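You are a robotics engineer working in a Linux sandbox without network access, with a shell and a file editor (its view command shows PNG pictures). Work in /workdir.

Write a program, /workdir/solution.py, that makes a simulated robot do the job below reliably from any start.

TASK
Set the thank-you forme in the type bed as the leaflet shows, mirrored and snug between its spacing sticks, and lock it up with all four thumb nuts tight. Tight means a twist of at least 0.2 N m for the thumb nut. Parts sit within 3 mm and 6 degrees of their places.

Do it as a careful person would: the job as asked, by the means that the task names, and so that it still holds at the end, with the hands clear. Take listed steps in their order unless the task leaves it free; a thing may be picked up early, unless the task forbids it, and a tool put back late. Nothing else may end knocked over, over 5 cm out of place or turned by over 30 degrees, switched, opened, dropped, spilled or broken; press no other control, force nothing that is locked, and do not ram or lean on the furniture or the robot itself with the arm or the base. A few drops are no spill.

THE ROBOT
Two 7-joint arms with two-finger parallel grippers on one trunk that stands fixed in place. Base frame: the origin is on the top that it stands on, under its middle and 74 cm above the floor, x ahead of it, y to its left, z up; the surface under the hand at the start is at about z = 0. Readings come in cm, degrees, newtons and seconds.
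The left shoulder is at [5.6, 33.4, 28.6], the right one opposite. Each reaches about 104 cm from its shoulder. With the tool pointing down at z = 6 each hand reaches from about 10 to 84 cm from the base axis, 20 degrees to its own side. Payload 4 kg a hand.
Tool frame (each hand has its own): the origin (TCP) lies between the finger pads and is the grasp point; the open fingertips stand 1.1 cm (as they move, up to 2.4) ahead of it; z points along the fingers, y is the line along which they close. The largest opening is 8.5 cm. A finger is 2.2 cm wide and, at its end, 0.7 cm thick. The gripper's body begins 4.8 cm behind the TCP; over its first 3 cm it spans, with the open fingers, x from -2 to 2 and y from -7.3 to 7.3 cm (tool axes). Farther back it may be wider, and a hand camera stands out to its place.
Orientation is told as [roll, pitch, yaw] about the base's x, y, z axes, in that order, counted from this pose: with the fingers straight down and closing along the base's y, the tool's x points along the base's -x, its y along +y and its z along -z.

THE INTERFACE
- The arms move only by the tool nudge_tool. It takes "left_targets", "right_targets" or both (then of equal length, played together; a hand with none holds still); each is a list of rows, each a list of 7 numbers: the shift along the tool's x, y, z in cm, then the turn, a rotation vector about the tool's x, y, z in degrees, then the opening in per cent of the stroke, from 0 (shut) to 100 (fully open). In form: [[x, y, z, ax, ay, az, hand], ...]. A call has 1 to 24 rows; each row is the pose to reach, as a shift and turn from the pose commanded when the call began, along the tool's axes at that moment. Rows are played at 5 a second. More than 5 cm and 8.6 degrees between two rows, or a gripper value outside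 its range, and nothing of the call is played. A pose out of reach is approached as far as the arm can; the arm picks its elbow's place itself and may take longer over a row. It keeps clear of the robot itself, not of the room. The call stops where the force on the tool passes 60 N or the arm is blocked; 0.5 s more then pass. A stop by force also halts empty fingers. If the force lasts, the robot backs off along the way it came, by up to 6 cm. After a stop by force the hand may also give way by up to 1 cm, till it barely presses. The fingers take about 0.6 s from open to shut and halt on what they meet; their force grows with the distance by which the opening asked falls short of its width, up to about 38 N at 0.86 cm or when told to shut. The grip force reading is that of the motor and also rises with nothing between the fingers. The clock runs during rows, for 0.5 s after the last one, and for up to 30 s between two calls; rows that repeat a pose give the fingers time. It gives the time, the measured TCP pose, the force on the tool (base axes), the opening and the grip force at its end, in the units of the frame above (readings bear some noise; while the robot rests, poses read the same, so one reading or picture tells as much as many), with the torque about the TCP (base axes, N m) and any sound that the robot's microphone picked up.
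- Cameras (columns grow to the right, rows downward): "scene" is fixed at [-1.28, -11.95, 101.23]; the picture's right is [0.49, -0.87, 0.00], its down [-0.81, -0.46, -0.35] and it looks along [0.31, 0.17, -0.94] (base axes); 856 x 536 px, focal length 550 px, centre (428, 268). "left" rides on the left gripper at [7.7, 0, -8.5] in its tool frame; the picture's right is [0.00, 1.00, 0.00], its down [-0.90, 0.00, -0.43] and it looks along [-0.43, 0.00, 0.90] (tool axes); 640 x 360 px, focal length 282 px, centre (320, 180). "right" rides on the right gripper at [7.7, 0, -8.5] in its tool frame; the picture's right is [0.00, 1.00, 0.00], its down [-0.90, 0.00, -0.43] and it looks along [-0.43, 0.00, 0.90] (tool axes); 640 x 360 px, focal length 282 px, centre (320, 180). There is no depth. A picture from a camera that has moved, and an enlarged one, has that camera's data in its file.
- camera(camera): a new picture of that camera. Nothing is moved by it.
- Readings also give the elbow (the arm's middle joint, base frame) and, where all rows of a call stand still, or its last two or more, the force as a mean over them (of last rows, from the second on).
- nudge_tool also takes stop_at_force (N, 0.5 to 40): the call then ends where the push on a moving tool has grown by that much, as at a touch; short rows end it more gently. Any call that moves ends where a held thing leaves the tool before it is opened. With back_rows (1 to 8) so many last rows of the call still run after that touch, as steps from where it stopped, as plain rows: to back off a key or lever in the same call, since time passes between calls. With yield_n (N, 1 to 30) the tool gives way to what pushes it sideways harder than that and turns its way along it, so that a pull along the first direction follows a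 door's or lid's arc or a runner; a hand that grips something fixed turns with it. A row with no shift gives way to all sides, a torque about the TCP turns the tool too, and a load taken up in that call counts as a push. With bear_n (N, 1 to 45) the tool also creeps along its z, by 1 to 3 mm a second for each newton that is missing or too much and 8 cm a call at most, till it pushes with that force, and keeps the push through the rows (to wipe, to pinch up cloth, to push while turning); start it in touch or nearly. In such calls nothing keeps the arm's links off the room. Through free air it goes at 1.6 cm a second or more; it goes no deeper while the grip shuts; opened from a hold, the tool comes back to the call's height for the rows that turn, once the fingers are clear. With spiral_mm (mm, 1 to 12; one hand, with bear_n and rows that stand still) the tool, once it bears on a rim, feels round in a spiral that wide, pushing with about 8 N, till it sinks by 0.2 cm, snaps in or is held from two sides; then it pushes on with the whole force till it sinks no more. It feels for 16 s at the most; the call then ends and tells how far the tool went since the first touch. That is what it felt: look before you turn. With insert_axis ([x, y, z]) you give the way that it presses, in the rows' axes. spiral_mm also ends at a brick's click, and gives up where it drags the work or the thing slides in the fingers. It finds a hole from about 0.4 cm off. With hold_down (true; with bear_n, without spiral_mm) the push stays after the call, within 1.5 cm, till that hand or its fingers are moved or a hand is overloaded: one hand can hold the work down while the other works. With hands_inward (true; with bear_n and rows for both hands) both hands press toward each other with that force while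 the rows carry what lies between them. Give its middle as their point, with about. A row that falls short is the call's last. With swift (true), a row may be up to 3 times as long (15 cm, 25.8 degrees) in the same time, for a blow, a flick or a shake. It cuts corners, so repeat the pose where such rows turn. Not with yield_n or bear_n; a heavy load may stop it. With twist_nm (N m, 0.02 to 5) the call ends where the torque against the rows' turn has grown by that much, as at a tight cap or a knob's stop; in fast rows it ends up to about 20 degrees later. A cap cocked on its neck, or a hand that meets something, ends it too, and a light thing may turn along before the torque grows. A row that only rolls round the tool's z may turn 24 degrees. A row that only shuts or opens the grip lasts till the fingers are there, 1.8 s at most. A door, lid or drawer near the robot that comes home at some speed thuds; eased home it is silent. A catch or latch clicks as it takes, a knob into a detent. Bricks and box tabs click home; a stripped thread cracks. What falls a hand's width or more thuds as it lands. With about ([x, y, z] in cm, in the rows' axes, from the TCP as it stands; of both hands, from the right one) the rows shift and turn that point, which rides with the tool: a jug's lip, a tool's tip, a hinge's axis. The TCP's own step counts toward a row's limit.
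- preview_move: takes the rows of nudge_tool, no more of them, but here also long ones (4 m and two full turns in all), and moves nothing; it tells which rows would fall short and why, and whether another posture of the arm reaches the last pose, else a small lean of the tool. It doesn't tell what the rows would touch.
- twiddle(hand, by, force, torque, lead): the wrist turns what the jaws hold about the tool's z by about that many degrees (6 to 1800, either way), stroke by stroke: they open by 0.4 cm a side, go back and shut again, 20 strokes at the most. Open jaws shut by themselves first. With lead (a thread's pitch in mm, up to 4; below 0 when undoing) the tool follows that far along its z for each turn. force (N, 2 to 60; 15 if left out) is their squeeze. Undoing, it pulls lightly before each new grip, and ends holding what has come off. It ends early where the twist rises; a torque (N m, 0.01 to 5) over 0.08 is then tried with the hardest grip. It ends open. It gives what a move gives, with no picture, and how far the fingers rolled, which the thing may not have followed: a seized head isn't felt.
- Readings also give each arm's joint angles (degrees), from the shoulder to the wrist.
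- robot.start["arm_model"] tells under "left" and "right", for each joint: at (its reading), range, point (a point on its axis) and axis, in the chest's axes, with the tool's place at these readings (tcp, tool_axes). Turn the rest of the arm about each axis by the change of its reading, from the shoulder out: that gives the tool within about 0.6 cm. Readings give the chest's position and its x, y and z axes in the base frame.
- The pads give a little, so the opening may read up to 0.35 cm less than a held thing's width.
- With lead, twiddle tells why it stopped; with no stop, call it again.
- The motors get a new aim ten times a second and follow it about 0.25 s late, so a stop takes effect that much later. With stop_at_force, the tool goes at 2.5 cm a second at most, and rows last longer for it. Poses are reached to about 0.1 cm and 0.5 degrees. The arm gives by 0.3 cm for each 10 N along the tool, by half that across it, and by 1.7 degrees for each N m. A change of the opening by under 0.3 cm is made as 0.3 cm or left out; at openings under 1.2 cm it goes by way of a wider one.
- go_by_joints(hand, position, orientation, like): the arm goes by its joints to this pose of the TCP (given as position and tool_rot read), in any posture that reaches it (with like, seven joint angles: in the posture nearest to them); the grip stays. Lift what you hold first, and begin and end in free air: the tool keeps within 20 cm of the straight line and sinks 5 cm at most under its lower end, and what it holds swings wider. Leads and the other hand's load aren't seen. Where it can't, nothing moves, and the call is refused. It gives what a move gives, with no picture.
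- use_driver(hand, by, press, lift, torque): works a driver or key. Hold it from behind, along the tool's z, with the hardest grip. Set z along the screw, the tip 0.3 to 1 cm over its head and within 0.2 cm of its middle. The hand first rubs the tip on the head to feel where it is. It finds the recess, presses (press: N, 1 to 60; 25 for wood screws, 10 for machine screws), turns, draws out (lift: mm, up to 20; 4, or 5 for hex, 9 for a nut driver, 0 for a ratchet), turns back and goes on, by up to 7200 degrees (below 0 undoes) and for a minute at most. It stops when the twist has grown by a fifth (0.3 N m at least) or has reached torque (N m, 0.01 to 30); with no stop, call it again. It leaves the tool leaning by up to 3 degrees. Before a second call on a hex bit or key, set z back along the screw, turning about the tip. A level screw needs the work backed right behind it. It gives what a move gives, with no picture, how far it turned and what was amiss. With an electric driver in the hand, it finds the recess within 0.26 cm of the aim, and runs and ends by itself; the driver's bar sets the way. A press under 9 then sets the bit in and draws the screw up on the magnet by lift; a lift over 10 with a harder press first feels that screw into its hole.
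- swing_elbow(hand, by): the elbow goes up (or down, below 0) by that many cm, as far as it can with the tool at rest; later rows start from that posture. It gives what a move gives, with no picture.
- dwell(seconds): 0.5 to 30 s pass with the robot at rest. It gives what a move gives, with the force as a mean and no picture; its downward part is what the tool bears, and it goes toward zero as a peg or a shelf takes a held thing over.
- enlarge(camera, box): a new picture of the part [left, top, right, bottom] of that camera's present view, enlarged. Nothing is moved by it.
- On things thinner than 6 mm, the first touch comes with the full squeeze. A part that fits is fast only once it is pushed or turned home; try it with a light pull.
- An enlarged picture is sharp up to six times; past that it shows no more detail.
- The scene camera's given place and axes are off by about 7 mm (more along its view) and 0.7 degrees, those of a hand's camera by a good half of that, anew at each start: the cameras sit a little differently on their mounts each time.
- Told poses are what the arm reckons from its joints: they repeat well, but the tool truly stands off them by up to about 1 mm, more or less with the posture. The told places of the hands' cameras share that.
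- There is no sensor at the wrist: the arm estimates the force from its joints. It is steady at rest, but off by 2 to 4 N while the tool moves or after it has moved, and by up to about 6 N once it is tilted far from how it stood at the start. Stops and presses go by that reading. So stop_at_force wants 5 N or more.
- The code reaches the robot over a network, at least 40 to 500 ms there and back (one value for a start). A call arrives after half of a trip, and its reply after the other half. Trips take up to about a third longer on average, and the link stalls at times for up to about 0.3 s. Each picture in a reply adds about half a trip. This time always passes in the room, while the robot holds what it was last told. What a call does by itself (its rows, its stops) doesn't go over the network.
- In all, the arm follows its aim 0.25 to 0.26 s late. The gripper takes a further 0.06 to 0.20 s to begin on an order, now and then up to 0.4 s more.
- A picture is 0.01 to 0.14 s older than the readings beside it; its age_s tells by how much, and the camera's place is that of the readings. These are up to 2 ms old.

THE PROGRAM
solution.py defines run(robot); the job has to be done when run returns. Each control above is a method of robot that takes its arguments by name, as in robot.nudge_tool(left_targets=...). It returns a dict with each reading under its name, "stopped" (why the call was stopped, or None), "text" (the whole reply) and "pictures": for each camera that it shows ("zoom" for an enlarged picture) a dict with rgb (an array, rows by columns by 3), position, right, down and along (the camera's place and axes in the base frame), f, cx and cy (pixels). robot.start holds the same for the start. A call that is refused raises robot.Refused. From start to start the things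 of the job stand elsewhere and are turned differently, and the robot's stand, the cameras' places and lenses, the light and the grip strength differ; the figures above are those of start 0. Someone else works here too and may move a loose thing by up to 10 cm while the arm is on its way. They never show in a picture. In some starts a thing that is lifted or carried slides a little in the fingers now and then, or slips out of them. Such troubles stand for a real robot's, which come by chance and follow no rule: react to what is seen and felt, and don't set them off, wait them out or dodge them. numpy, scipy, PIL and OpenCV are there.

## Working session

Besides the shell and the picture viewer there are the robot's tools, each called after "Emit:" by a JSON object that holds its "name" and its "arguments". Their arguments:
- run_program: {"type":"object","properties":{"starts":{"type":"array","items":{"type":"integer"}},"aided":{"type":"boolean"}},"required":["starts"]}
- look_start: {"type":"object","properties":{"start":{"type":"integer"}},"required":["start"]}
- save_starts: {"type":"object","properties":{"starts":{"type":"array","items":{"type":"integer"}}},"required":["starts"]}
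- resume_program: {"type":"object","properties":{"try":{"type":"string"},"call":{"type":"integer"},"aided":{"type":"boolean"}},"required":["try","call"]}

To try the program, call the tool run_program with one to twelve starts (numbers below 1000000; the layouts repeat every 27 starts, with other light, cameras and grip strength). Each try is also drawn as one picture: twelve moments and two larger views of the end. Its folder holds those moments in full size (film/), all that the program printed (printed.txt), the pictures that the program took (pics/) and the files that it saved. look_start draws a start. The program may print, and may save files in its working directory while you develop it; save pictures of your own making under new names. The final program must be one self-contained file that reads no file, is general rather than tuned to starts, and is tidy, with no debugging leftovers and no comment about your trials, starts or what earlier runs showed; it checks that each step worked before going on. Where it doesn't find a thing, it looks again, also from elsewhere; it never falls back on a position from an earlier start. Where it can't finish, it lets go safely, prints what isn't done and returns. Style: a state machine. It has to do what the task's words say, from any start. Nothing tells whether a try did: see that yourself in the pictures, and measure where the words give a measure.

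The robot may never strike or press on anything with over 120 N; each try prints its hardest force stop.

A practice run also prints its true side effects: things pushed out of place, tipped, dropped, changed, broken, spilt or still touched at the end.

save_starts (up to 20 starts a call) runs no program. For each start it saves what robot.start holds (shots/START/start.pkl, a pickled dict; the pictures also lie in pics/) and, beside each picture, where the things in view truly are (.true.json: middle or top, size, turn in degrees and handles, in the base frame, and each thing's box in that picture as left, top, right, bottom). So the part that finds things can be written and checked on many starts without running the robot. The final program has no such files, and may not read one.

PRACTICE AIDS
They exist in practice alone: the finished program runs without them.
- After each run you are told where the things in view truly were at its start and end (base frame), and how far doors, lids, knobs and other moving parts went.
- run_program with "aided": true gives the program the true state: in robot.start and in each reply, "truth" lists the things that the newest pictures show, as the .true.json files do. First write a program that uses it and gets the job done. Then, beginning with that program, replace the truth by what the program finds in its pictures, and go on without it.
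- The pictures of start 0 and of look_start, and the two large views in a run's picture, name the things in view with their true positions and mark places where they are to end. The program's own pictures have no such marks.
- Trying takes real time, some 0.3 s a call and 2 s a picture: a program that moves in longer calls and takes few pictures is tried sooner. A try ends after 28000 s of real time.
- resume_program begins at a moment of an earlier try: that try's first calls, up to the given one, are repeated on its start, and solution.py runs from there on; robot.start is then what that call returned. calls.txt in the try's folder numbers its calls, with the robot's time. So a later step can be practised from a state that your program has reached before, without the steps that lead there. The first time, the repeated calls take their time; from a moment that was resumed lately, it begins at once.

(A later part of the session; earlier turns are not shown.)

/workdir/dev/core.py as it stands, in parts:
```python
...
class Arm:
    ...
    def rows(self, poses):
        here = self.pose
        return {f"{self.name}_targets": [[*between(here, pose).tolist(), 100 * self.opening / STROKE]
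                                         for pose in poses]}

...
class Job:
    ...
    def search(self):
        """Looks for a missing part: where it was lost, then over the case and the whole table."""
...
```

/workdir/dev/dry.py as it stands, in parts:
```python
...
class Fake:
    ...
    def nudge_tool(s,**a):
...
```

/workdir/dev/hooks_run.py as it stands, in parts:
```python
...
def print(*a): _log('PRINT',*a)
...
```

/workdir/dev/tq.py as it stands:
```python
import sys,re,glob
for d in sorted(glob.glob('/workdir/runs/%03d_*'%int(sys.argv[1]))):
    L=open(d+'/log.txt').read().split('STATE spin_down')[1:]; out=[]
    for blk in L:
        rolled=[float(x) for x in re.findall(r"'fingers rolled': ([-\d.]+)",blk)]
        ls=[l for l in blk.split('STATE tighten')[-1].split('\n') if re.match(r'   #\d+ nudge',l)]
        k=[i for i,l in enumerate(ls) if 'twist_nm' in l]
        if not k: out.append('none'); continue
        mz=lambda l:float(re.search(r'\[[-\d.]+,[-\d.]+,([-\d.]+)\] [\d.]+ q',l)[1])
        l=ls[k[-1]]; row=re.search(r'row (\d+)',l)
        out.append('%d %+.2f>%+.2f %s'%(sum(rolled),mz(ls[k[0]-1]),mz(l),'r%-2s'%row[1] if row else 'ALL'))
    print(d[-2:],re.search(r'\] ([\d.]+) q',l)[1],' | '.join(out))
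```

Emit:
{"name": "run_program", "arguments": {"starts": [4,35,46,55,56,57,59,61,66,67,69,71], "aided": true}}

```text
start 4: the program ran to its end; ended at 1804 s after 693 calls; force stops 0; side effects: none; picture: runs/024_start4/film.png
truly, at the start (base frame, cm): spacing stick middle [19.2, -20.8, 0.7], turned -83.0 degrees; letter t type middle [28.6, 28.6, 1.7], turned -91.0 degrees; letter h type middle [35.9, 40.4, 1.7], turned 89.0 degrees; letter n type middle [21.7, 34.7, 1.7], turned -91.0 degrees; letter k type middle [35.5, 22.4, 1.7], turned 87.0 degrees; spacing stick middle [24.7, -23.0, 0.7], turned -81.0 degrees; heart ornament middle [28.9, 40.6, 1.7], turned -95.0 degrees; letter y type middle [35.7, 34.4, 1.7], turned -91.0 degrees; letter o type middle [21.6, 28.7, 1.7], turned -89.0 degrees; letter u type middle [28.5, 22.6, 1.7], turned 89.0 degrees; heart ornament middle [21.9, 40.7, 1.7], turned 93.0 degrees; spacing stick middle [32.7, -19.3, 0.7], turned 124.0 degrees; lock bar middle [9.0, -18.1, 0.7], turned -106.0 degrees; lock bar middle [55.0, -38.8, 0.7], turned 8.0 degrees; thumb nut middle [31.4, -41.4, 0.8], turned -98.0 degrees; thumb nut middle [16.3, -32.1, 0.8], turned -120.0 degrees
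truly, at the end (base frame, cm): spacing stick middle [31.9, -2.1, 1.7], turned -90.0 degrees; letter t type middle [38.8, -7.4, 2.2], turned -90.0 degrees; letter h type middle [38.8, -4.9, 2.2], turned -90.0 degrees; letter a type middle [38.8, -2.1, 2.2], turned -90.0 degrees; letter n type middle [38.8, 0.5, 2.2], turned -90.0 degrees; letter k type middle [38.8, 3.1, 2.2], turned -90.0 degrees; spacing stick middle [36.5, -2.1, 1.7], turned -90.0 degrees; heart ornament middle [34.2, -7.5, 2.2], turned -90.0 degrees; letter y type middle [34.2, -5.0, 2.2], turned -90.0 degrees; letter o type middle [34.2, -2.3, 2.2], turned -90.0 degrees; letter u type middle [34.2, 0.5, 2.2], turned -90.0 degrees; heart ornament middle [34.2, 3.2, 2.2], turned -90.0 degrees; spacing stick middle [41.1, -2.1, 1.7], turned 90.0 degrees; lock bar middle [36.4, 7.0, 1.7], turned 180.0 degrees; lock bar middle [28.6, -2.1, 1.7], turned -90.0 degrees; thumb nut middle [27.4, -5.3, 3.1], turned -50.0 degrees

start 35: the program ran to its end; ended at 1931 s after 760 calls; force stops 0; side effects: none; picture: runs/024_start35/film.png
truly, at the start (base frame, cm): spacing stick middle [12.7, -12.0, 0.7], turned -97.0 degrees; letter t type middle [35.4, 28.0, 1.7], turned -70.0 degrees; letter h type middle [37.9, 41.6, 1.7], turned 110.0 degrees; letter a type middle [30.8, 19.9, 1.7], turned -67.0 degrees; letter n type middle [26.8, 31.2, 1.7], turned -70.0 degrees; letter k type middle [44.0, 24.7, 1.7], turned 108.0 degrees; spacing stick middle [23.3, -19.4, 0.7], turned -83.0 degrees; heart ornament middle [31.3, 39.3, 1.7], turned -74.0 degrees; letter y type middle [39.9, 36.0, 1.7], turned -70.0 degrees; letter o type middle [28.8, 25.6, 1.7], turned -68.0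 degrees; letter u type middle [37.4, 22.3, 1.7], turned 110.0 degrees; heart ornament middle [24.7, 36.9, 1.7], turned 114.0 degrees; spacing stick middle [28.1, -25.3, 0.7], turned -80.0 degrees; lock bar middle [37.9, -18.8, 0.7], turned -131.0 degrees; lock bar middle [0.0, -15.4, 0.7], turned 119.0 degrees; thumb nut middle [22.3, -36.3, 0.8], turned -52.0 degrees
truly, at the end (base frame, cm): spacing stick middle [31.8, -2.1, 1.7], turned -90.0 degrees; letter t type middle [38.8, -7.4, 2.2], turned -90.0 degrees; letter h type middle [38.8, -4.9, 2.2], turned -90.0 degrees; letter a type middle [38.8, -2.1, 2.2], turned -90.0 degrees; letter n type middle [38.8, 0.5, 2.2], turned -90.0 degrees; letter k type middle [38.8, 3.1, 2.2], turned -90.0 degrees; spacing stick middle [41.1, -2.1, 1.7], turned -90.0 degrees; heart ornament middle [34.2, 3.2, 2.2], turned -90.0 degrees; letter y type middle [34.2, -5.0, 2.2], turned -90.0 degrees; letter o type middle [34.2, -2.3, 2.2], turned -90.0 degrees; letter u type middle [34.2, 0.5, 2.2], turned -90.0 degrees; heart ornament middle [34.2, -7.5, 2.2], turned -90.0 degrees; spacing stick middle [36.5, -2.1, 1.7], turned -90.0 degrees; lock bar middle [36.4, 7.0, 1.7], turned -180.0 degrees; lock bar middle [28.6, -2.1, 1.7], turned -90.0 degrees; thumb nut middle [27.4, 1.1, 3.1], turned -180.0 degrees

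start 46: the program ran to its end; ended at 2063 s after 687 calls; force stops 0; side effects: none; picture: runs/024_start46/film.png
truly, at the start (base frame, cm): spacing stick middle [15.4, -11.9, 0.7], turned -85.0 degrees; letter t type middle [35.3, 31.3, 1.7], turned -71.0 degrees; letter h type middle [38.1, 44.9, 1.7], turned 109.0 degrees; letter a type middle [30.6, 23.4, 1.7], turned -68.0 degrees; letter n type middle [26.8, 34.7, 1.7], turned -71.0 degrees; letter k type middle [43.9, 27.8, 1.7], turned 107.0 degrees; spacing stick middle [23.3, -13.0, 0.7], turned -118.0 degrees; heart ornament middle [31.5, 42.6, 1.7], turned -75.0 degrees; letter y type middle [40.0, 39.2, 1.7], turned -71.0 degrees; letter o type middle [28.7, 29.0, 1.7], turned -69.0 degrees; letter u type middle [37.2, 25.6, 1.7], turned 109.0 degrees; heart ornament middle [24.9, 40.4, 1.7], turned 113.0 degrees; spacing stick middle [30.6, -22.5, 0.7], turned -96.0 degrees; lock bar middle [51.2, -15.0, 0.7], turned 39.0 degrees; lock bar middle [58.5, -26.5, 0.7], turned -179.0 degrees; thumb nut middle [18.0, -26.2, 0.8], turned 108.0 degrees
truly, at the end (base frame, cm): spacing stick middle [36.8, 2.9, 1.7], turned -90.0 degrees; letter t type middle [43.8, -2.4, 2.2], turned -90.0 degrees; letter h type middle [43.8, 0.2, 2.2], turned -90.0 degrees; letter n type middle [43.8, 5.6, 2.2], turned -90.0 degrees; letter k type middle [43.8, 8.1, 2.2], turned -90.0 degrees; spacing stick middle [46.1, 2.9, 1.7], turned -90.0 degrees; heart ornament middle [39.2, 8.3, 2.2], turned -90.0 degrees; letter y type middle [39.2, 0.0, 2.2], turned -90.0 degrees; letter o type middle [39.2, 2.7, 2.2], turned -90.0 degrees; letter u type middle [39.2, 5.6, 2.2], turned -90.0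 degrees; heart ornament middle [39.2, -2.5, 2.2], turned -90.0 degrees; spacing stick middle [41.5, 2.9, 1.7], turned -90.0 degrees; lock bar middle [41.4, 12.0, 1.7], turned 180.0 degrees; lock bar middle [33.6, 3.0, 1.7], turned -90.0 degrees; thumb nut middle [32.4, 6.1, 3.1], turned 41.0 degrees; thumb nut middle [32.4, -0.3, 3.1], turned -12.0 degrees

start 55: the program ran to its end; ended at 1861 s after 726 calls; force stops 0; side effects: none; picture: runs/024_start55/film.png
truly, at the start (base frame, cm): spacing stick middle [13.9, 10.9, 0.7], turned -136.0 degrees; letter t type middle [54.2, 36.8, 1.7], turned -145.0 degrees; letter h type middle [68.0, 38.0, 1.7], turned 35.0 degrees; letter a type middle [45.2, 39.1, 1.7], turned -142.0 degrees; letter n type middle [55.1, 46.0, 1.7], turned -145.0 degrees; letter k type middle [53.2, 27.7, 1.7], turned 33.0 degrees; spacing stick middle [15.3, 8.0, 0.7], turned -135.0 degrees; heart ornament middle [64.0, 43.7, 1.7], turned -149.0 degrees; letter y type middle [63.1, 34.5, 1.7], turned -145.0 degrees; letter o type middle [50.1, 42.6, 1.7], turned -143.0 degrees; letter u type middle [49.2, 33.4, 1.7], turned 35.0 degrees; heart ornament middle [60.0, 49.5, 1.7], turned 39.0 degrees; spacing stick middle [28.0, -3.5, 0.7], turned 62.0 degrees; lock bar middle [21.6, 27.9, 0.7], turned 100.0 degrees; lock bar middle [8.7, 20.3, 0.7], turned -142.0 degrees; thumb nut middle [2.3, 8.3, 0.8], turned -172.0 degrees
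truly, at the end (base frame, cm): spacing stick middle [35.1, 18.5, 1.7], turned -134.0 degrees; letter t type middle [36.3, 9.7, 2.2], turned -135.0 degrees; letter h type middle [38.1, 11.6, 2.2], turned -135.0 degrees; letter a type middle [40.0, 13.5, 2.2], turned -135.0 degrees; letter n type middle [41.9, 15.3, 2.2], turned -135.0 degrees; letter k type middle [43.7, 17.1, 2.2], turned -135.0 degrees; spacing stick middle [38.4, 15.2, 1.7], turned -135.0 degrees; heart ornament middle [33.0, 12.9, 2.2], turned -135.0 degrees; letter y type middle [34.8, 14.7, 2.2], turned -135.0 degrees; letter o type middle [36.7, 16.6, 2.2], turned -135.0 degrees; letter u type middle [38.6, 18.7, 2.2], turned -135.0 degrees; heart ornament middle [40.5, 20.6, 2.2], turned -135.0 degrees; spacing stick middle [41.7, 11.9, 1.7], turned 45.0 degrees; lock bar middle [44.8, 21.6, 1.7], turned 135.0 degrees; lock bar middle [32.8, 20.7, 1.7], turned -135.0 degrees; thumb nut middle [34.3, 23.8, 3.1], turned -153.0 degrees

start 56: the program ran to its end; ended at 2408 s after 977 calls; force stops 0; side effects: none; picture: runs/024_start56/film.png
truly, at the start (base frame, cm): spacing stick middle [22.4, 24.1, 0.7], turned -103.0 degrees; letter t type middle [55.5, 46.0, 1.7], turned -114.0 degrees; letter h type middle [66.7, 54.2, 1.7], turned 66.0 degrees; letter a type middle [46.7, 43.4, 1.7], turned -111.0 degrees; letter n type middle [51.5, 54.4, 1.7], turned -114.0 degrees; letter k type middle [59.5, 37.7, 1.7], turned 64.0 degrees; spacing stick middle [15.1, 8.3, 0.7], turned -145.0 degrees; heart ornament middle [60.3, 57.0, 1.7], turned -118.0 degrees; letter y type middle [64.3, 48.7, 1.7], turned -114.0 degrees; letter o type middle [49.1, 48.9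, 1.7], turned -112.0 degrees; letter u type middle [53.1, 40.6, 1.7], turned 66.0 degrees; heart ornament middle [53.9, 59.8, 1.7], turned 70.0 degrees; spacing stick middle [22.0, 8.4, 0.7], turned -137.0 degrees; lock bar middle [30.4, 4.9, 0.7], turned 121.0 degrees; lock bar middle [4.2, -9.5, 0.7], turned -131.0 degrees; thumb nut middle [12.7, -1.3, 0.8], turned -163.0 degrees
truly, at the end (base frame, cm): spacing stick middle [38.7, 22.0, 1.7], turned 45.0 degrees; letter t type middle [39.8, 13.3, 2.2], turned -135.0 degrees; letter h type middle [41.6, 15.1, 2.2], turned -135.0 degrees; letter a type middle [43.6, 17.1, 2.2], turned -135.0 degrees; letter n type middle [45.4, 18.9, 2.2], turned -135.0 degrees; letter k type middle [47.3, 20.8, 2.2], turned -135.0 degrees; spacing stick middle [42.0, 18.7, 1.7], turned -135.0 degrees; heart ornament middle [44.1, 24.1, 2.2], turned -135.0 degrees; letter y type middle [38.3, 18.3, 2.2], turned -135.0 degrees; letter o type middle [40.2, 20.2, 2.2], turned -135.0 degrees; letter u type middle [42.2, 22.2, 2.2], turned -135.0 degrees; heart ornament middle [36.5, 16.5, 2.2], turned -135.0 degrees; spacing stick middle [45.2, 15.5, 1.7], turned 45.0 degrees; lock bar middle [48.3, 25.2, 1.7], turned 135.0 degrees; lock bar middle [36.4, 24.3, 1.7], turned -135.0 degrees; thumb nut middle [37.8, 27.4, 3.1], turned -58.0 degrees

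start 57: the program ran to its end; ended at 1839 s after 706 calls; force stops 0; side effects: none; picture: runs/024_start57/film.png
truly, at the start (base frame, cm): spacing stick middle [11.9, 19.3, 0.7], turned -136.0 degrees; letter t type middle [59.7, 49.7, 1.7], turned -161.0 degrees; letter h type middle [73.3, 46.9, 1.7], turned 19.0 degrees; letter a type middle [51.7, 54.4, 1.7], turned -158.0 degrees; letter n type middle [63.1, 58.3, 1.7], turned -161.0 degrees; letter k type middle [56.2, 41.2, 1.7], turned 17.0 degrees; spacing stick middle [15.7, 17.3, 0.7], turned -124.0 degrees; heart ornament middle [71.0, 53.6, 1.7], turned -165.0 degrees; letter y type middle [67.6, 45.0, 1.7], turned -161.0 degrees; letter o type middle [57.4, 56.3, 1.7], turned -159.0 degrees; letter u type middle [54.0, 47.8, 1.7], turned 19.0 degrees; heart ornament middle [68.8, 60.2, 1.7], turned 23.0 degrees; spacing stick middle [27.7, 13.3, 0.7], turned -117.0 degrees; lock bar middle [21.1, 39.7, 0.7], turned -24.0 degrees; lock bar middle [18.2, -10.4, 0.7], turned -17.0 degrees; thumb nut middle [5.4, 19.2, 0.8], turned -135.0 degrees
truly, at the end (base frame, cm): spacing stick middle [38.7, 29.0, 1.7], turned 45.0 degrees; letter t type middle [39.9, 20.4, 2.2], turned -135.0 degrees; letter h type middle [41.7, 22.2, 2.2], turned -135.0 degrees; letter a type middle [43.6, 24.2, 2.2], turned -135.0 degrees; letter n type middle [45.5, 26.1, 2.2], turned -135.0 degrees; letter k type middle [47.3, 27.9, 2.2], turned -135.0 degrees; spacing stick middle [42.0, 25.8, 1.7], turned -135.0 degrees; heart ornament middle [36.5, 23.5, 2.2], turned -135.0 degrees; letter y type middle [38.3, 25.3, 2.2], turned -135.0 degrees; letter o type middle [40.2, 27.2, 2.2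], turned -135.0 degrees; letter u type middle [42.2, 29.2, 2.2], turned -135.0 degrees; heart ornament middle [44.1, 31.2, 2.2], turned -135.0 degrees; spacing stick middle [45.2, 22.5, 1.7], turned -135.0 degrees; lock bar middle [48.4, 32.2, 1.7], turned 135.0 degrees; lock bar middle [36.4, 31.3, 1.7], turned -135.0 degrees; thumb nut middle [46.9, 35.3, 3.1], turned -103.0 degrees

start 59: the program ran to its end; ended at 2420 s after 745 calls; force stops 0; side effects: none; picture: runs/024_start59/film.png
truly, at the start (base frame, cm): spacing stick middle [21.5, 20.7, 0.7], turned -121.0 degrees; letter t type middle [58.7, 51.2, 1.7], turned -155.0 degrees; letter h type middle [72.5, 49.9, 1.7], turned 25.0 degrees; letter a type middle [50.3, 55.0, 1.7], turned -152.0 degrees; letter n type middle [61.2, 60.0, 1.7], turned -155.0 degrees; letter k type middle [56.2, 42.3, 1.7], turned 23.0 degrees; spacing stick middle [21.3, 14.2, 0.7], turned -135.0 degrees; heart ornament middle [69.5, 56.2, 1.7], turned -159.0 degrees; letter y type middle [67.0, 47.4, 1.7], turned -155.0 degrees; letter o type middle [55.7, 57.5, 1.7], turned -153.0 degrees; letter u type middle [53.2, 48.6, 1.7], turned 25.0 degrees; heart ornament middle [66.6, 62.6, 1.7], turned 29.0 degrees; spacing stick middle [26.8, 12.1, 0.7], turned -136.0 degrees; lock bar middle [29.2, 32.0, 0.7], turned -129.0 degrees; lock bar middle [19.0, -14.9, 0.7], turned 147.0 degrees; thumb nut middle [27.1, 5.4, 0.8], turned -124.0 degrees
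truly, at the end (base frame, cm): spacing stick middle [45.5, 22.2, 1.7], turned -135.0 degrees; letter t type middle [43.3, 16.8, 2.2], turned -135.0 degrees; letter h type middle [45.1, 18.6, 2.2], turned -135.0 degrees; letter a type middle [47.1, 20.6, 2.2], turned -135.0 degrees; letter n type middle [49.0, 22.4, 2.2], turned -135.0 degrees; letter k type middle [50.8, 24.3, 2.2], turned -135.0 degrees; spacing stick middle [42.2, 25.5, 1.7], turned -135.0 degrees; heart ornament middle [40.0, 20.0, 2.2], turned -135.0 degrees; letter y type middle [41.9, 21.9, 2.2], turned -135.0 degrees; letter o type middle [43.8, 23.8, 2.2], turned -135.0 degrees; letter u type middle [45.8, 25.8, 2.2], turned -135.0 degrees; heart ornament middle [47.7, 27.7, 2.2], turned -135.0 degrees; spacing stick middle [48.8, 19.0, 1.7], turned -135.0 degrees; lock bar middle [51.9, 28.7, 1.7], turned 135.0 degrees; lock bar middle [39.9, 27.8, 1.7], turned -136.0 degrees; thumb nut middle [55.0, 27.3, 3.1], turned -33.0 degrees

start 61: the program ran to its end; ended at 1962 s after 662 calls; force stops 0; side effects: none; picture: runs/024_start61/film.png
truly, at the start (base frame, cm): spacing stick middle [24.4, 26.4, 0.7], turned -127.0 degrees; letter t type middle [68.3, 43.7, 1.7], turned -127.0 degrees; letter h type middle [81.1, 49.1, 1.7], turned 53.0 degrees; letter a type middle [59.1, 43.1, 1.7], turned -124.0 degrees; letter n type middle [66.3, 52.7, 1.7], turned -127.0 degrees; letter k type middle [70.3, 34.7, 1.7], turned 51.0 degrees; spacing stick middle [24.9, 18.7, 0.7], turned -131.0 degrees; heart ornament middle [75.5, 53.3, 1.7], turned -131.0 degrees; letter y type middle [77.5, 44.3, 1.7], turned -127.0 degrees; letter o type middle [62.7,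 47.9, 1.7], turned -125.0 degrees; letter u type middle [64.7, 38.9, 1.7], turned 53.0 degrees; heart ornament middle [70.0, 57.5, 1.7], turned 57.0 degrees; spacing stick middle [30.3, 14.4, 0.7], turned -131.0 degrees; lock bar middle [41.7, 12.4, 0.7], turned -70.0 degrees; lock bar middle [36.8, -2.7, 0.7], turned 34.0 degrees; thumb nut middle [17.2, 25.6, 0.8], turned -129.0 degrees
truly, at the end (base frame, cm): spacing stick middle [49.0, 25.8, 1.7], turned -135.0 degrees; letter t type middle [46.9, 20.4, 2.2], turned -135.0 degrees; letter h type middle [48.7, 22.2, 2.2], turned -135.0 degrees; letter a type middle [50.6, 24.1, 2.2], turned -135.0 degrees; letter n type middle [52.5, 26.0, 2.2], turned -135.0 degrees; letter k type middle [54.3, 27.8, 2.2], turned -135.0 degrees; spacing stick middle [45.8, 29.0, 1.7], turned -135.0 degrees; heart ornament middle [51.2, 31.2, 2.2], turned -135.0 degrees; letter y type middle [45.4, 25.4, 2.2], turned -135.0 degrees; letter o type middle [47.3, 27.3, 2.2], turned -135.0 degrees; letter u type middle [49.3, 29.3, 2.2], turned -135.0 degrees; heart ornament middle [43.6, 23.6, 2.2], turned -135.0 degrees; spacing stick middle [52.3, 22.5, 1.7], turned -135.0 degrees; lock bar middle [43.5, 31.3, 1.7], turned -135.0 degrees; lock bar middle [55.4, 32.2, 1.7], turned 135.0 degrees; thumb nut middle [58.5, 30.8, 3.1], turned 23.0 degrees

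start 66: the program ran to its end; ended at 1812 s after 703 calls; force stops 0; side effects: none; picture: runs/024_start66/film.png
truly, at the start (base frame, cm): spacing stick middle [17.5, 23.7, 0.7], turned -10.0 degrees; letter t type middle [57.3, 43.8, 1.7], turned -156.0 degrees; letter h type middle [71.1, 42.2, 1.7], turned 24.0 degrees; letter a type middle [49.0, 47.7, 1.7], turned -153.0 degrees; letter n type middle [59.9, 52.6, 1.7], turned -156.0 degrees; letter k type middle [54.6, 34.9, 1.7], turned 22.0 degrees; spacing stick middle [22.7, 13.2, 0.7], turned -118.0 degrees; heart ornament middle [68.2, 48.6, 1.7], turned -160.0 degrees; letter y type middle [65.6, 39.8, 1.7], turned -156.0 degrees; letter o type middle [54.4, 50.2, 1.7], turned -154.0 degrees; letter u type middle [51.8, 41.3, 1.7], turned 24.0 degrees; heart ornament middle [65.4, 55.0, 1.7], turned 28.0 degrees; spacing stick middle [25.4, 3.0, 0.7], turned -131.0 degrees; lock bar middle [36.3, -1.8, 0.7], turned -20.0 degrees; lock bar middle [8.0, -10.3, 0.7], turned -116.0 degrees; thumb nut middle [6.8, 13.1, 0.8], turned -169.0 degrees
truly, at the end (base frame, cm): spacing stick middle [42.2, 18.4, 1.7], turned 45.0 degrees; letter t type middle [43.3, 9.8, 2.2], turned -135.0 degrees; letter h type middle [45.1, 11.6, 2.2], turned -135.0 degrees; letter a type middle [47.1, 13.5, 2.2], turned -135.0 degrees; letter n type middle [48.9, 15.3, 2.2], turned -135.0 degrees; letter k type middle [50.7, 17.2, 2.2], turned -135.0 degrees; spacing stick middle [45.5, 15.2, 1.7], turned -135.0 degrees; heart ornament middle [40.0, 13.0, 2.2], turned -135.0 degrees; letter y type middle [41.8, 14.8, 2.2], turned -135.0 degrees; letter o type middle [43.7, 16.7, 2.2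], turned -135.0 degrees; letter u type middle [45.7, 18.7, 2.2], turned -135.0 degrees; heart ornament middle [47.6, 20.6, 2.2], turned -135.0 degrees; spacing stick middle [48.8, 11.9, 1.7], turned 45.0 degrees; lock bar middle [51.9, 21.6, 1.7], turned 135.0 degrees; lock bar middle [40.0, 20.7, 1.7], turned -135.0 degrees; thumb nut middle [41.3, 23.8, 3.1], turned 46.0 degrees

start 67: the program ran to its end; ended at 1852 s after 667 calls; force stops 0; side effects: none; picture: runs/024_start67/film.png
truly, at the start (base frame, cm): spacing stick middle [17.0, -26.7, 0.7], turned -110.0 degrees; letter t type middle [28.9, 23.5, 1.7], turned -89.0 degrees; letter h type middle [35.6, 35.6, 1.7], turned 91.0 degrees; letter a type middle [22.1, 17.3, 1.7], turned -86.0 degrees; letter n type middle [21.8, 29.3, 1.7], turned -89.0 degrees; letter k type middle [36.0, 17.6, 1.7], turned 89.0 degrees; spacing stick middle [25.3, -20.9, 0.7], turned -86.0 degrees; heart ornament middle [28.6, 35.5, 1.7], turned -93.0 degrees; letter y type middle [35.8, 29.6, 1.7], turned -89.0 degrees; letter o type middle [21.9, 23.3, 1.7], turned -87.0 degrees; letter u type middle [29.0, 17.5, 1.7], turned 91.0 degrees; heart ornament middle [21.6, 35.3, 1.7], turned 95.0 degrees; spacing stick middle [31.3, -19.2, 0.7], turned -73.0 degrees; lock bar middle [39.7, -18.8, 0.7], turned -106.0 degrees; lock bar middle [16.5, -7.7, 0.7], turned -123.0 degrees; thumb nut middle [17.6, -38.8, 0.8], turned -58.0 degrees
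truly, at the end (base frame, cm): spacing stick middle [31.8, -2.1, 1.7], turned -90.0 degrees; letter t type middle [38.7, -7.4, 2.2], turned -90.0 degrees; letter h type middle [38.7, -4.8, 2.2], turned -90.0 degrees; letter a type middle [38.7, -2.1, 2.2], turned -90.0 degrees; letter n type middle [38.7, 0.5, 2.2], turned -90.0 degrees; letter k type middle [38.7, 3.1, 2.2], turned -90.0 degrees; spacing stick middle [36.4, -2.1, 1.7], turned -90.0 degrees; letter y type middle [34.1, -5.0, 2.2], turned -90.0 degrees; letter o type middle [34.1, -2.3, 2.2], turned -90.0 degrees; letter u type middle [34.1, 0.5, 2.2], turned -90.0 degrees; heart ornament middle [34.1, 3.2, 2.2], turned -90.0 degrees; spacing stick middle [41.0, -2.1, 1.7], turned -90.0 degrees; lock bar middle [28.6, -2.2, 1.7], turned -90.0 degrees; lock bar middle [36.4, 7.0, 1.7], turned 180.0 degrees; thumb nut middle [39.6, 8.2, 3.1], turned -38.0 degrees; thumb nut middle [27.4, -5.3, 3.1], turned -44.0 degrees

start 69: the program ran to its end; ended at 1838 s after 687 calls; force stops 0; side effects: none; picture: runs/024_start69/film.png
truly, at the start (base frame, cm): spacing stick middle [14.5, 21.8, 0.7], turned -141.0 degrees; letter t type middle [51.1, 51.4, 1.7], turned -136.0 degrees; letter h type middle [64.6, 54.6, 1.7], turned 44.0 degrees; letter a type middle [42.0, 52.3, 1.7], turned -133.0 degrees; letter n type middle [50.6, 60.6, 1.7], turned -136.0 degrees; letter k type middle [51.6, 42.2, 1.7], turned 42.0 degrees; spacing stick middle [13.1, 13.5, 0.7], turned -136.0 degrees; heart ornament middle [59.8, 59.7, 1.7], turned -140.0 degrees; letter y type middle [60.3, 50.5, 1.7], turned -136.0 degrees; letter o type middle [46.3, 56.5, 1.7], turned -134.0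 degrees; letter u type middle [46.8, 47.3, 1.7], turned 44.0 degrees; heart ornament middle [55.0, 64.8, 1.7], turned 48.0 degrees; spacing stick middle [24.5, 11.3, 0.7], turned -133.0 degrees; lock bar middle [24.0, 38.4, 0.7], turned -151.0 degrees; lock bar middle [25.9, -4.0, 0.7], turned 48.0 degrees; thumb nut middle [6.0, 21.0, 0.8], turned -147.0 degrees
truly, at the end (base frame, cm): spacing stick middle [38.4, 22.2, 1.7], turned 45.0 degrees; letter t type middle [36.3, 16.8, 2.2], turned -135.0 degrees; letter h type middle [38.1, 18.6, 2.2], turned -135.0 degrees; letter a type middle [40.0, 20.6, 2.2], turned -135.0 degrees; letter n type middle [41.9, 22.4, 2.2], turned -135.0 degrees; letter k type middle [43.7, 24.2, 2.2], turned -135.0 degrees; spacing stick middle [35.2, 25.5, 1.7], turned -135.0 degrees; heart ornament middle [33.0, 20.0, 2.2], turned -135.0 degrees; letter y type middle [34.8, 21.8, 2.2], turned -135.0 degrees; letter o type middle [36.7, 23.7, 2.2], turned -135.0 degrees; letter u type middle [38.7, 25.7, 2.2], turned -135.0 degrees; heart ornament middle [40.6, 27.6, 2.2], turned -135.0 degrees; spacing stick middle [41.7, 19.0, 1.7], turned -135.0 degrees; lock bar middle [44.8, 28.7, 1.7], turned 135.0 degrees; lock bar middle [32.9, 27.8, 1.7], turned -135.0 degrees; thumb nut middle [43.4, 31.8, 3.1], turned -151.0 degrees

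start 71: the program ran to its end; ended at 2144 s after 776 calls; force stops 0; side effects: none; picture: runs/024_start71/film.png
truly, at the start (base frame, cm): spacing stick middle [18.2, -18.2, 0.7], turned -126.0 degrees; letter t type middle [36.9, 29.8, 1.7], turned -94.0 degrees; letter h type middle [44.8, 41.2, 1.7], turned 86.0 degrees; letter a type middle [29.4, 24.3, 1.7], turned -91.0 degrees; letter n type middle [30.4, 36.3, 1.7], turned -94.0 degrees; letter k type middle [43.4, 23.2, 1.7], turned 84.0 degrees; spacing stick middle [25.2, -27.2, 0.7], turned -94.0 degrees; heart ornament middle [37.8, 41.7, 1.7], turned -98.0 degrees; letter y type middle [44.3, 35.2, 1.7], turned -94.0 degrees; letter o type middle [29.9, 30.3, 1.7], turned -92.0 degrees; letter u type middle [36.4, 23.8, 1.7], turned 86.0 degrees; heart ornament middle [30.8, 42.3, 1.7], turned 90.0 degrees; spacing stick middle [30.6, -21.1, 0.7], turned -73.0 degrees; lock bar middle [40.6, -19.0, 0.7], turned -131.0 degrees; lock bar middle [54.0, -33.9, 0.7], turned -11.0 degrees; thumb nut middle [27.0, -38.6, 0.8], turned -86.0 degrees
truly, at the end (base frame, cm): spacing stick middle [36.4, -2.1, 1.7], turned 90.0 degrees; letter t type middle [38.7, -7.4, 2.2], turned -90.0 degrees; letter h type middle [38.7, -4.8, 2.2], turned -90.0 degrees; letter a type middle [38.7, -2.1, 2.2], turned -90.0 degrees; letter n type middle [38.7, 0.5, 2.2], turned -90.0 degrees; letter k type middle [38.7, 3.1, 2.2], turned -90.0 degrees; spacing stick middle [31.8, -2.1, 1.7], turned -90.0 degrees; heart ornament middle [34.1, -7.5, 2.2], turned -90.0 degrees; letter y type middle [34.1, -5.0, 2.2], turned -90.0 degrees; letter o type middle [34.1, -2.3, 2.2], turned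 -90.0 degrees; letter u type middle [34.1, 0.6, 2.2], turned -90.0 degrees; heart ornament middle [34.1, 3.3, 2.2], turned -90.0 degrees; spacing stick middle [41.0, -2.1, 1.7], turned -90.0 degrees; lock bar middle [36.3, 7.0, 1.7], turned 180.0 degrees; lock bar middle [28.6, -2.0, 1.7], turned -90.0 degrees; thumb nut middle [33.2, 8.2, 3.1], turned 30.0 degrees
```

```bash
cd /workdir/dev; python3 sm.py 24; python3 tq.py 24 | tail -30 | cut -c1-200; grep -h " leaflet " ../runs/024_start{4,35,46}/log.txt
```

```text
4 #0:fCLV side#448:Iapcdapcbk nut3#584:apcdapcnkwtk nut4#637:apcnkwtkIF! 
     {'The forme is set and locked up.': 1, 'END real 2257': 1}
35 #0:fCLV T1#128:aSapcdapsk foot#520:aDSapcdapcbk nut3#650:apcdapcnkwtk nut4#704:apcnkwtkIF! 
     {'The forme is set and locked up.': 1, 'END real 2412': 1}
46 #0:fCLV nut2#536:aSapcnkwtk nut4#633:apcnkwtkIF! 
     {'The forme is set and locked up.': 1, 'END real 2340': 1}
55 stick3#389:aSapcduk side#435:Iapc!RSapcdIapcbk foot#511:apcdapcbk nut3#615:apcdapcnkwtk nut4#663:apcdapcnkwtkIF! 
     {'carry: the part has slipped out of the fingers': 1, 'The forme is set and locked up.': 1, 'END real 2315': 1}
56 stick2#230:apc!RSaap!RSapcdIapcdapcdapc!RSIap!RSa..apcduk heart2#477:Iapc!RSIapcdapsk stick3#644:apcdapcdaapcdapcduk foot#754:apcdapcbk nut3#872:apcdapcnkwtk nut4#923:apcnkwtkIF! 
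     {'carry: the part has slipped out of the fingers': 3, 'pick: the fingers did not close squarely on the spacing stick': 2, 'The forme is set and locked up.': 1, 'END real 2896': 1}
57 stick1#71:apcdukSuk side#439:Iapcdapcbk nut2#539:apcdapcnkwtk nut3#589:apcdapcnkwtk nut4#639:apcdapcnkwtkIF! 
     {'The forme is set and locked up.': 1, 'END real 2463': 1}
59 stick3#389:apc!RSapcduk side#441:Iapcdapcbk foot#486:apc!RSapc!RSapcbk nut1#547:Iapcnkwtk nut4#685:aSapcnkwtkIF! 
     {'carry: the part has slipped out of the fingers': 3, 'The forme is set and locked up.': 1, 'END real 3037': 1}
61 foot#450:Sapcbk nut1#477:apcdapcnkwtk nut4#607:apcnkwtkIF! 
     {'The forme is set and locked up.': 1, 'END real 2399': 1}
66 H1#133:aSapcdapsk foot#487:apcdapcbk nut3#597:apcdapcnkwtk nut4#650:apcnkwtkIF! 
     {'The forme is set and locked up.': 1, 'END real 2397': 1}
67 nut3#557:apcdapcnkwtk nut4#611:apcnkwtkIF! 
     {'The forme is set and locked up.': 1, 'END real 2305': 1}
69 side#428:Iapcdapcbk nut2#525:apcdapcnkwtk nut3#574:apcdapcnkwtk nut4#624:apcdapcnkwtkIF! 
     {'The forme is set and locked up.': 1, 'END real 2336': 1}
71 #0:fCLV stick1#109:aSapcduk stick2#283:apc!RSapcduk foot#525:apc!RSIapcbk nut2#615:apcdapcnkwtk nut3#668:apcdapcnkwtk nut4#719:apcnkwtkIF! 
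     {'carry: the part has slipped out of the fingers': 2, 'The forme is set and locked up.': 1, 'END real 2723': 1}
35 39.7 2152 +0.16>+0.02 ALL | 2152 +0.16>+0.24 ALL | 2151 +0.36>+0.00 ALL | 2142 +0.08>+0.06 ALL
t4 27.9 2165 +0.17>+0.20 ALL | 2152 +0.18>+0.20 ALL | 2152 +0.07>+0.06 ALL | 2146 +0.11>+0.19 ALL
46 34.0 2131 +0.00>+0.14 ALL | 2173 +0.01>+0.09 ALL | 2152 -0.31>-0.07 r14 | 2152 +0.02>+0.10 ALL
55 38.5 2153 -0.33>-0.29 r7  | 2143 -0.09>-0.04 ALL | 2131 -0.04>-0.01 r4  | 2142 -0.20>-0.18 r15
56 25.1 2141 -0.06>+0.12 ALL | 2152 +0.06>+0.16 ALL | 2149 +0.04>+0.01 ALL | 2132 -0.08>-0.07 ALL
57 24.9 2142 +0.01>-0.05 ALL | 2146 -0.12>+0.01 ALL | 2156 -0.06>+0.05 ALL | 2160 -0.13>+0.21 ALL
59 23.8 2398 +0.17>+0.31 ALL | 3018 +0.15>+0.07 ALL | 2235 +0.28>+0.24 ALL | 2161 +0.20>+0.13 ALL
61 37.7 2132 +0.00>+0.13 r4  | 2161 +0.46>+0.23 ALL | 2142 +0.04>-0.01 r7  | 2152 +0.16>-0.02 ALL
66 29.3 2142 +0.09>+0.11 ALL | 2152 +0.10>+0.13 ALL | 2153 -0.10>+0.06 ALL | 2163 +0.02>+0.21 ALL
67 43.4 2152 +0.10>+0.12 r10 | 2151 +0.29>+0.12 r12 | 2162 +0.13>-0.11 r15 | 2171 +0.09>+0.19 ALL
69 44.0 2151 +0.15>+0.09 r4  | 2151 +0.39>+0.29 ALL | 2162 -0.17>-0.25 r3  | 2167 -0.06>+0.19 ALL
71 21.8 2263 -0.11>-0.06 ALL | 2172 +0.19>+0.06 ALL | 2247 +0.13>+0.19 ALL | 2203 +0.00>+0.09 ALL
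 leaflet (10.30 -10.20 0.00 y-2.0 t30.0) 0.5434402961841746
 leaflet (9.60 -12.60 0.00 y0.0 t30.0) 0.880927211755059
 leaflet (23.60 -13.20 0.00 y6.0 t30.0) 0.4757147875148803
 leaflet (6.80 -11.40 0.00 y0.0 t30.0) 0.8485046102354924
 leaflet (30.60 -10.80 0.00 y6.0 t30.0) 0.5585643068421632
 leaflet (8.90 -14.40 0.00 y4.0 t30.0) 0.9102941197653611
```

```bash
cd /workdir/dev; cat tq.py; cat tq2.py | head -30; for s in 59 71; do grep -E "twidd" ../runs/024_start$s/log.txt | sed -E 's/\{.by.*0.25\}//; s/\[[^ ]*\] //g' | cut -c1-260; done; grep -n "twiddle" ../runs/024_start59/calls.txt | head -3 | cut -c1-600
```

```text
import sys,re,glob
for d in sorted(glob.glob('/workdir/runs/%03d_*'%int(sys.argv[1]))):
    L=open(d+'/log.txt').read().split('STATE spin_down')[1:]; out=[]
    for blk in L:
        rolled=[float(x) for x in re.findall(r"'fingers rolled': ([-\d.]+)",blk)]
        ls=[l for l in blk.split('STATE tighten')[-1].split('\n') if re.match(r'   #\d+ nudge',l)]
        k=[i for i,l in enumerate(ls) if 'twist_nm' in l]
        if not k: out.append('none'); continue
        mz=lambda l:float(re.search(r'\[[-\d.]+,[-\d.]+,([-\d.]+)\] [\d.]+ q',l)[1])
        l=ls[k[-1]]; row=re.search(r'row (\d+)',l)
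        out.append('%d %+.2f>%+.2f %s'%(sum(rolled),mz(ls[k[0]-1]),mz(l),'r%-2s'%row[1] if row else 'ALL'))
    print(d[-2:],re.search(r'\] ([\d.]+) q',l)[1],' | '.join(out))
import sys,re,glob,pickle,numpy as np
from core import *
for d in sorted(glob.glob('/workdir/runs/%03d_*'%int(sys.argv[1]))):
    V=pickle.load(open(d+'/views.pkl','rb')); log=open(d+'/log.txt').read(); out=[]
    for m in re.finditer(r'STATE tighten thumb nut (\d) #(\d+)(.*?)STATE check[^#]*#(\d+)',log,re.S):
        k,a,b=int(m[1]),int(m[2]),int(m[4]); row=re.search(r'twist_nm.*?(row (\d+)|\n)',m[3])
        def nut(v):
            p=apply(v['bed'],(*STUDS[k-1],3.1)); us=[u for u in v['truth'] if u['name']=='thumb nut' and norm(u['centre']-p)<1]
            return us[0] if us else None
        u0=nut(next(v for v in V if v['n']>a)); u1=nut(next(v for v in V if v['n']>b))
        out.append('%-3s %s'%('r'+row[2] if row[2] else 'ALL','%+5.1f'%wrap(u1['yaw']-u0['yaw']) if u0 and u1 else '  ?  '))
    print(d[-2:],re.findall(r'twist_nm.*\] ([\d.]+) q',log)[-1],' | '.join(out))
print(u1)
   #583 twidd l n0  3.81 q [-50  95  55 168] t1291  {'fingers rolled': 950.0, 'strokes': 6}
   #585 twidd l n0  3.81 q [-52  95  56 168] t1364  {'fingers rolled': 900.0, 'strokes': 6}
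   #587 twidd l n0  3.81 q [-41  94  52 125] t1430  {'fingers rolled': 407.0, 'strokes': 7}
   #589 twidd l n0  3.81 q [-20  95  44  59] t1478 the twist at the wrist rose to the torque asked for {'fingers rolled': 141.0, 'strokes': 6}
   #625 twidd l n0  3.81 q [-55 105  53 168] t1612  {'fingers rolled': 920.0, 'strokes': 6}
   #627 twidd l n0  3.81 q [-55 105  53 168] t1685  {'fingers rolled': 900.0, 'strokes': 6}
   #629 twidd l n0  3.81 q [-52 105  52 156] t1758  {'fingers rolled': 681.0, 'strokes': 7}
   #631 twidd l n0  3.81 q [-47 105  48 137] t1821 the twist at the wrist rose to the torque asked for {'fingers rolled': 517.0, 'strokes': 5}
   #668 twidd l n0  3.75 q [-59 121  48 164] t1958  {'fingers rolled': 930.0, 'strokes': 6}
   #670 twidd l n0  3.81 q [-60 121  48 165] t2032  {'fingers rolled': 900.0, 'strokes': 6}
   #672 twidd l n0  3.81 q [-35 122  33  81] t2104 the twist at the wrist rose to the torque asked for {'fingers rolled': 405.0, 'strokes': 8}
   #712 twidd l n0  3.84 q [-64 128  48 168] t2249  {'fingers rolled': 950.0, 'strokes': 6}
   #714 twidd l n0  3.84 q [-61 128  45 161] t2322  {'fingers rolled': 890.0, 'strokes': 6}
   #716 twidd l n0  3.81 q [-44 129  32  97] t2371 the twist at the wrist rose to the torque asked for {'fingers rolled': 321.0, 'strokes': 5}
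   #598 twidd r n0  3.8 q [  44   88   57 -169] t1158  {'fingers rolled': 930.0, 'strokes': 6}
   #600 twidd r n0  3.8 q [  42   88   56 -171] t1231  {'fingers rolled': 900.0, 'strokes': 6}
   #602 twidd r n0  3.8 q [-25  87  50  35] t1304 the twist at the wrist rose to the torque asked for {'fingers rolled': 433.0, 'strokes': 8}
   #651 twidd l n0  3.8 q [-63 119  52 159] t1458  {'fingers rolled': 950.0, 'strokes': 6}
   #653 twidd l n0  3.8 q [-62 120  50 158] t1530  {'fingers rolled': 900.0, 'strokes': 6}
   #655 twidd l n0  3.8 q [-42 119  39  83] t1571 the twist at the wrist rose to the torque asked for {'fingers rolled': 322.0, 'strokes': 4}
   #700 twidd l n0  3.8 q [-65 116  55 166] t1710  {'fingers rolled': 940.0, 'strokes': 6}
   #702 twidd l n0  3.8 q [-64 116  55 165] t1783  {'fingers rolled': 900.0, 'strokes': 6}
   #704 twidd l n0  3.8 q [-53 117  45 113] t1844 the twist at the wrist rose to the torque asked for {'fingers rolled': 407.0, 'strokes': 7}
   #742 twidd r n0  3.8 q [  53  125   40 -170] t1975  {'fingers rolled': 950.0, 'strokes': 6}
   #744 twidd r n0  3.8 q [  53  125   40 -170] t2048  {'fingers rolled': 900.0, 'strokes': 6}
   #746 twidd r n0  3.8 q [  42  125   35 -137] t2101 the twist at the wrist rose to the torque asked for {'fingers rolled': 353.0, 'strokes': 6}
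583:583 1291.2 s twiddle
585:585 1364.4 s twiddle
587:587 1430.4 s twiddle
```

```bash
cd /workdir/dev; cat > tq3.py <<'EOF'
import sys,re,glob
for d in sorted(glob.glob('/workdir/runs/%03d_*'%int(sys.argv[1]))):
    L=open(d+'/log.txt').read().split('STATE spin_down')[1:]; out=[]
    for blk in L:
        rolled=[float(x) for x in re.findall(r"'fingers rolled': ([-\d.]+)",blk)]
        ls=[l for l in blk.split('STATE tighten')[-1].split('\n') if re.match(r'   #\d+ nudge',l)]
        k=[i for i,l in enumerate(ls) if 'twist_nm' in l]
        if not k: out.append('none'); continue
        mz=lambda l:float(re.search(r'\[[-\d.]+,[-\d.]+,([-\d.]+)\] [-\d.]+ q',l)[1])
        l=ls[k[-1]]; row=re.search(r'row (\d+)',l)
        out.append('%d %+.2f>%+.2f>%+.2f held %.2f %s'%(sum(rolled),mz(ls[k[0]-1]),mz(l),mz(ls[k[-1]+1]),mz(l)-mz(ls[k[-1]+1]),'r%-2s'%row[1] if row else 'ALL'))
    if L: print(d[-2:],re.search(r'\] ([\d.]+) q',l)[1],' | '.join(out))
EOF
python3 tq3.py 24; python3 tq2.py 24 | cut -c1-150
```

```text
35 39.7 2152 +0.16>+0.02>-0.08 held 0.10 ALL | 2152 +0.16>+0.24>-0.02 held 0.26 ALL | 2151 +0.36>+0.00>-0.02 held 0.02 ALL | 2142 +0.08>+0.06>-0.04 held 0.10 ALL
t4 27.9 2165 +0.17>+0.20>-0.03 held 0.23 ALL | 2152 +0.18>+0.20>-0.01 held 0.21 ALL | 2152 +0.07>+0.06>+0.06 held 0.00 ALL | 2146 +0.11>+0.19>+0.03 held 0.16 ALL
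46 34.0 2131 +0.00>+0.14>+0.04 held 0.10 ALL | 2173 +0.01>+0.09>-0.06 held 0.15 ALL | 2152 -0.31>-0.07>-0.04 held -0.03 r14 | 2152 +0.02>+0.10>-0.04 held 0.14 ALL
55 38.5 2153 -0.33>-0.29>-0.29 held 0.00 r7  | 2143 -0.09>-0.04>-0.08 held 0.04 ALL | 2131 -0.04>-0.01>+0.00 held -0.01 r4  | 2142 -0.20>-0.18>+0.00 held -0.18 r15
56 25.1 2141 -0.06>+0.12>+0.03 held 0.09 ALL | 2152 +0.06>+0.16>+0.10 held 0.06 ALL | 2149 +0.04>+0.01>-0.14 held 0.15 ALL | 2132 -0.08>-0.07>-0.05 held -0.02 ALL
57 24.9 2142 +0.01>-0.05>+0.04 held -0.09 ALL | 2146 -0.12>+0.01>-0.04 held 0.05 ALL | 2156 -0.06>+0.05>-0.02 held 0.07 ALL | 2160 -0.13>+0.21>+0.14 held 0.07 ALL
59 23.8 2398 +0.17>+0.31>+0.12 held 0.19 ALL | 3018 +0.15>+0.07>+0.13 held -0.06 ALL | 2235 +0.28>+0.24>+0.25 held -0.01 ALL | 2161 +0.20>+0.13>+0.03 held 0.10 ALL
61 37.7 2132 +0.00>+0.13>+0.28 held -0.15 r4  | 2161 +0.46>+0.23>+0.17 held 0.06 ALL | 2142 +0.04>-0.01>+0.02 held -0.03 r7  | 2152 +0.16>-0.02>+0.03 held -0.05 ALL
66 29.3 2142 +0.09>+0.11>+0.03 held 0.08 ALL | 2152 +0.10>+0.13>+0.03 held 0.10 ALL | 2153 -0.10>+0.06>+0.02 held 0.04 ALL | 2163 +0.02>+0.21>+0.04 held 0.17 ALL
67 43.4 2152 +0.10>+0.12>+0.18 held -0.06 r10 | 2151 +0.29>+0.12>+0.12 held 0.00 r12 | 2162 +0.13>-0.11>-0.02 held -0.09 r15 | 2171 +0.09>+0.19>+0.01 held 0.18 ALL
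69 44.0 2151 +0.15>+0.09>+0.15 held -0.06 r4  | 2151 +0.39>+0.29>+0.10 held 0.19 ALL | 2162 -0.17>-0.25>-0.14 held -0.11 r3  | 2167 -0.06>+0.19>+0.04 held 0.15 ALL
71 21.8 2263 -0.11>-0.06>-0.05 held -0.01 ALL | 2172 +0.19>+0.06>+0.08 held -0.02 ALL | 2247 +0.13>+0.19>+0.11 held 0.08 ALL | 2203 +0.00>+0.09>-0.01 held 0.10 ALL
35 39.7 ALL   ?   | ALL   ?   | ALL  -7.0 | ALL   ?  
t4 27.9 ALL   ?   | ALL   ?   | ALL   ?   | ALL  -2.0
46 34.0 ALL   ?   | ALL   ?   | r14  -1.0 | ALL   ?  
55 38.5 r7    ?   | ALL   ?   | r4   -1.0 | r15   ?  
56 25.1 ALL   ?   | ALL  -1.0 | ALL  -2.0 | ALL   ?  
57 24.9 ALL   ?   | ALL  -2.0 | ALL   ?   | ALL   ?  
59 23.8 ALL  -1.0 | ALL   ?   | ALL   ?   | ALL   ?  
61 37.7 r4   -1.0 | ALL   ?   | r7    ?   | ALL   ?  
66 29.3 ALL   ?   | ALL   ?   | ALL  -3.0 | ALL   ?  
67 43.4 r10   ?   | r12   ?   | r15 -15.0 | ALL   ?  
69 44.0 r4    ?   | ALL -15.0 | r3    ?   | ALL   ?  
71 21.8 ALL   ?   | ALL  +0.0 | ALL   ?   | ALL   ?  
None
```

```bash
cd /workdir/dev; awk '/STATE tighten thumb nut 4/,/STATE check/' ../runs/024_start71/log.txt | cut -c1-200; sed -n '750,760p' ../runs/024_start71/calls.txt; ls x?.py | head; head -c 1200 x6.py
```

```text
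STATE tighten thumb nut 4 #748 real 2679
   #749 nudge r n11  [27.39,-5.32,13.6] [0.2,0.0,116.0] [0.2,0.1,-0.4] 3.48 [-0.03,0.22,0.03] 0.1 q [ 35 120  44 -97] t2107  
   #750 nudge r n11  [27.33,-5.3,13.6] [-0.2,0.3,-180.0] [0.1,1.0,-0.4] 3.48 [-0.29,0.22,-0.04] 0.1 q [ 17 120  41 -43] t2110  
   #751 look right f445
  fit look_at_bed bed [-0.02, 0.03, -0.02, -0.0, -0.0, -0.03] q0.91
   #752 nudge r n6  [27.24,-5.46,7.58] [0.2,-0.2,180.0] [-0.1,1.2,-0.4] 3.48 [-0.12,0.07,0.08] 0.1 q [ 15 123  31 -38] t2112  
   #753 nudge r n8 {'stop_at_force': 10} [27.31,-5.24,5.57] [0.0,0.1,180.0] [0.7,0.8,1.9] 3.48 [-0.1,0.33,0.04] 0.0 q [ 14 124  26 -37] t2114  
   #754 nudge r n3  [27.31,-5.29,5.6] [0.0,0.1,179.9] [1.0,-1.5,2.6] 2.47 [-0.17,0.34,0.0] 22.2 q [ 14 124  26 -37] t2116  
   #755 nudge r n24 {'twist_nm': 0.5} [27.36,-5.26,5.59] [0.0,-0.3,114.6] [-0.3,0.8,0.2] 2.44 [-0.06,0.22,0.09] 21.8 q [ 31 125  31 -83] t2122  
   #756 nudge r n3  [27.36,-5.26,5.58] [0.0,-0.3,114.1] [0.1,0.0,-0.4] 3.48 [-0.06,0.24,-0.01] 0.0 q [ 31 125  31 -84] t2124  
   #757 nudge r n4  [27.32,-5.26,8.03] [0.0,-0.3,114.1] [-0.4,0.3,-0.3] 3.48 [-0.08,0.02,0.05] 0.1 q [ 35 124  35 -87] t2125  
   #758 nudge r n5  [27.35,-5.3,13.57] [0.0,-0.3,114.1] [0.2,-0.2,-1.5] 8.48 [-0.04,0.16,-0.01] 0.1 q [ 41 120  44 -94] t2127  
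STATE check thumb nut 4 #758 real 2710
750 2109.7 s nudge_tool
751 2109.9 s enlarge
752 2112.0 s nudge_tool
753 2114.3 s nudge_tool
754 2115.8 s nudge_tool
755 2122.1 s nudge_tool
756 2123.8 s nudge_tool
757 2125.3 s nudge_tool
758 2127.0 s nudge_tool
759 2127.2 s enlarge
760 2127.5 s enlarge
x1.py
x2.py
x3.py
x4.py
x5.py
x6.py
x7.py

def _ns(self):
    self.slot=self.slots[0]; self.thing=None
    for k in (1,2):
        view,seen=self.scan(apply(self.bed,(*SURVEY[0],0))+apply(turn(z=140*k),(5,0,0)),30,18,True)
        _log(' rescan',view and view.n,sorted(t.shape.name[:2] for t in seen))
    return None
Job.next_step=_ns
```

```bash
cd /workdir; cat > solution.py <<'EOF'
import pickle
def run(robot):
    h='right' if robot.start['right_position'][2]<8 else 'left'
    def go(angles,op,**k): return robot.nudge_tool(**{h+'_targets':[[0,0,0,0,0,a,op] for a in angles]},**k)
    def back(y0,r):
        r=go([0,0,0],41)
        d=(r[h+'_tool_rot'][2]-y0+180)%360-180; n=int(abs(d)/8)+1
        return go([d*(k+1)/n for k in range(n)]+[d],41)
    y0=robot.start[h+'_tool_rot'][2]; out=[]; tw=[]
    for rep in range(2):
        for op in (41,0):
            r=go([0]*4,op); rows=[]
            for k in range(40):
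                r=go([3]*4,op); rows.append((r[h+'_tool_rot'][2],r[h+'_moment'][2],r[h+'_finger_gap'],r[h+'_gripper_force']))
            out.append((op,rows)); back(y0,r)
    for t in (0.1,0.15,0.2,0.25,0.3,0.35,0.4):
        for op in (41,0):
            res=[]
            for rep in range(3):
                go([0]*4,op); r=go([3*k+3 for k in range(22)]+[66,66],op,twist_nm=t); res.append((r['stopped'] or '-')[:140]); back(y0,r)
            tw.append((t,op,res))
    pickle.dump((out,tw),open('tq.pkl','wb'))
EOF
```

```text
(no output)
```

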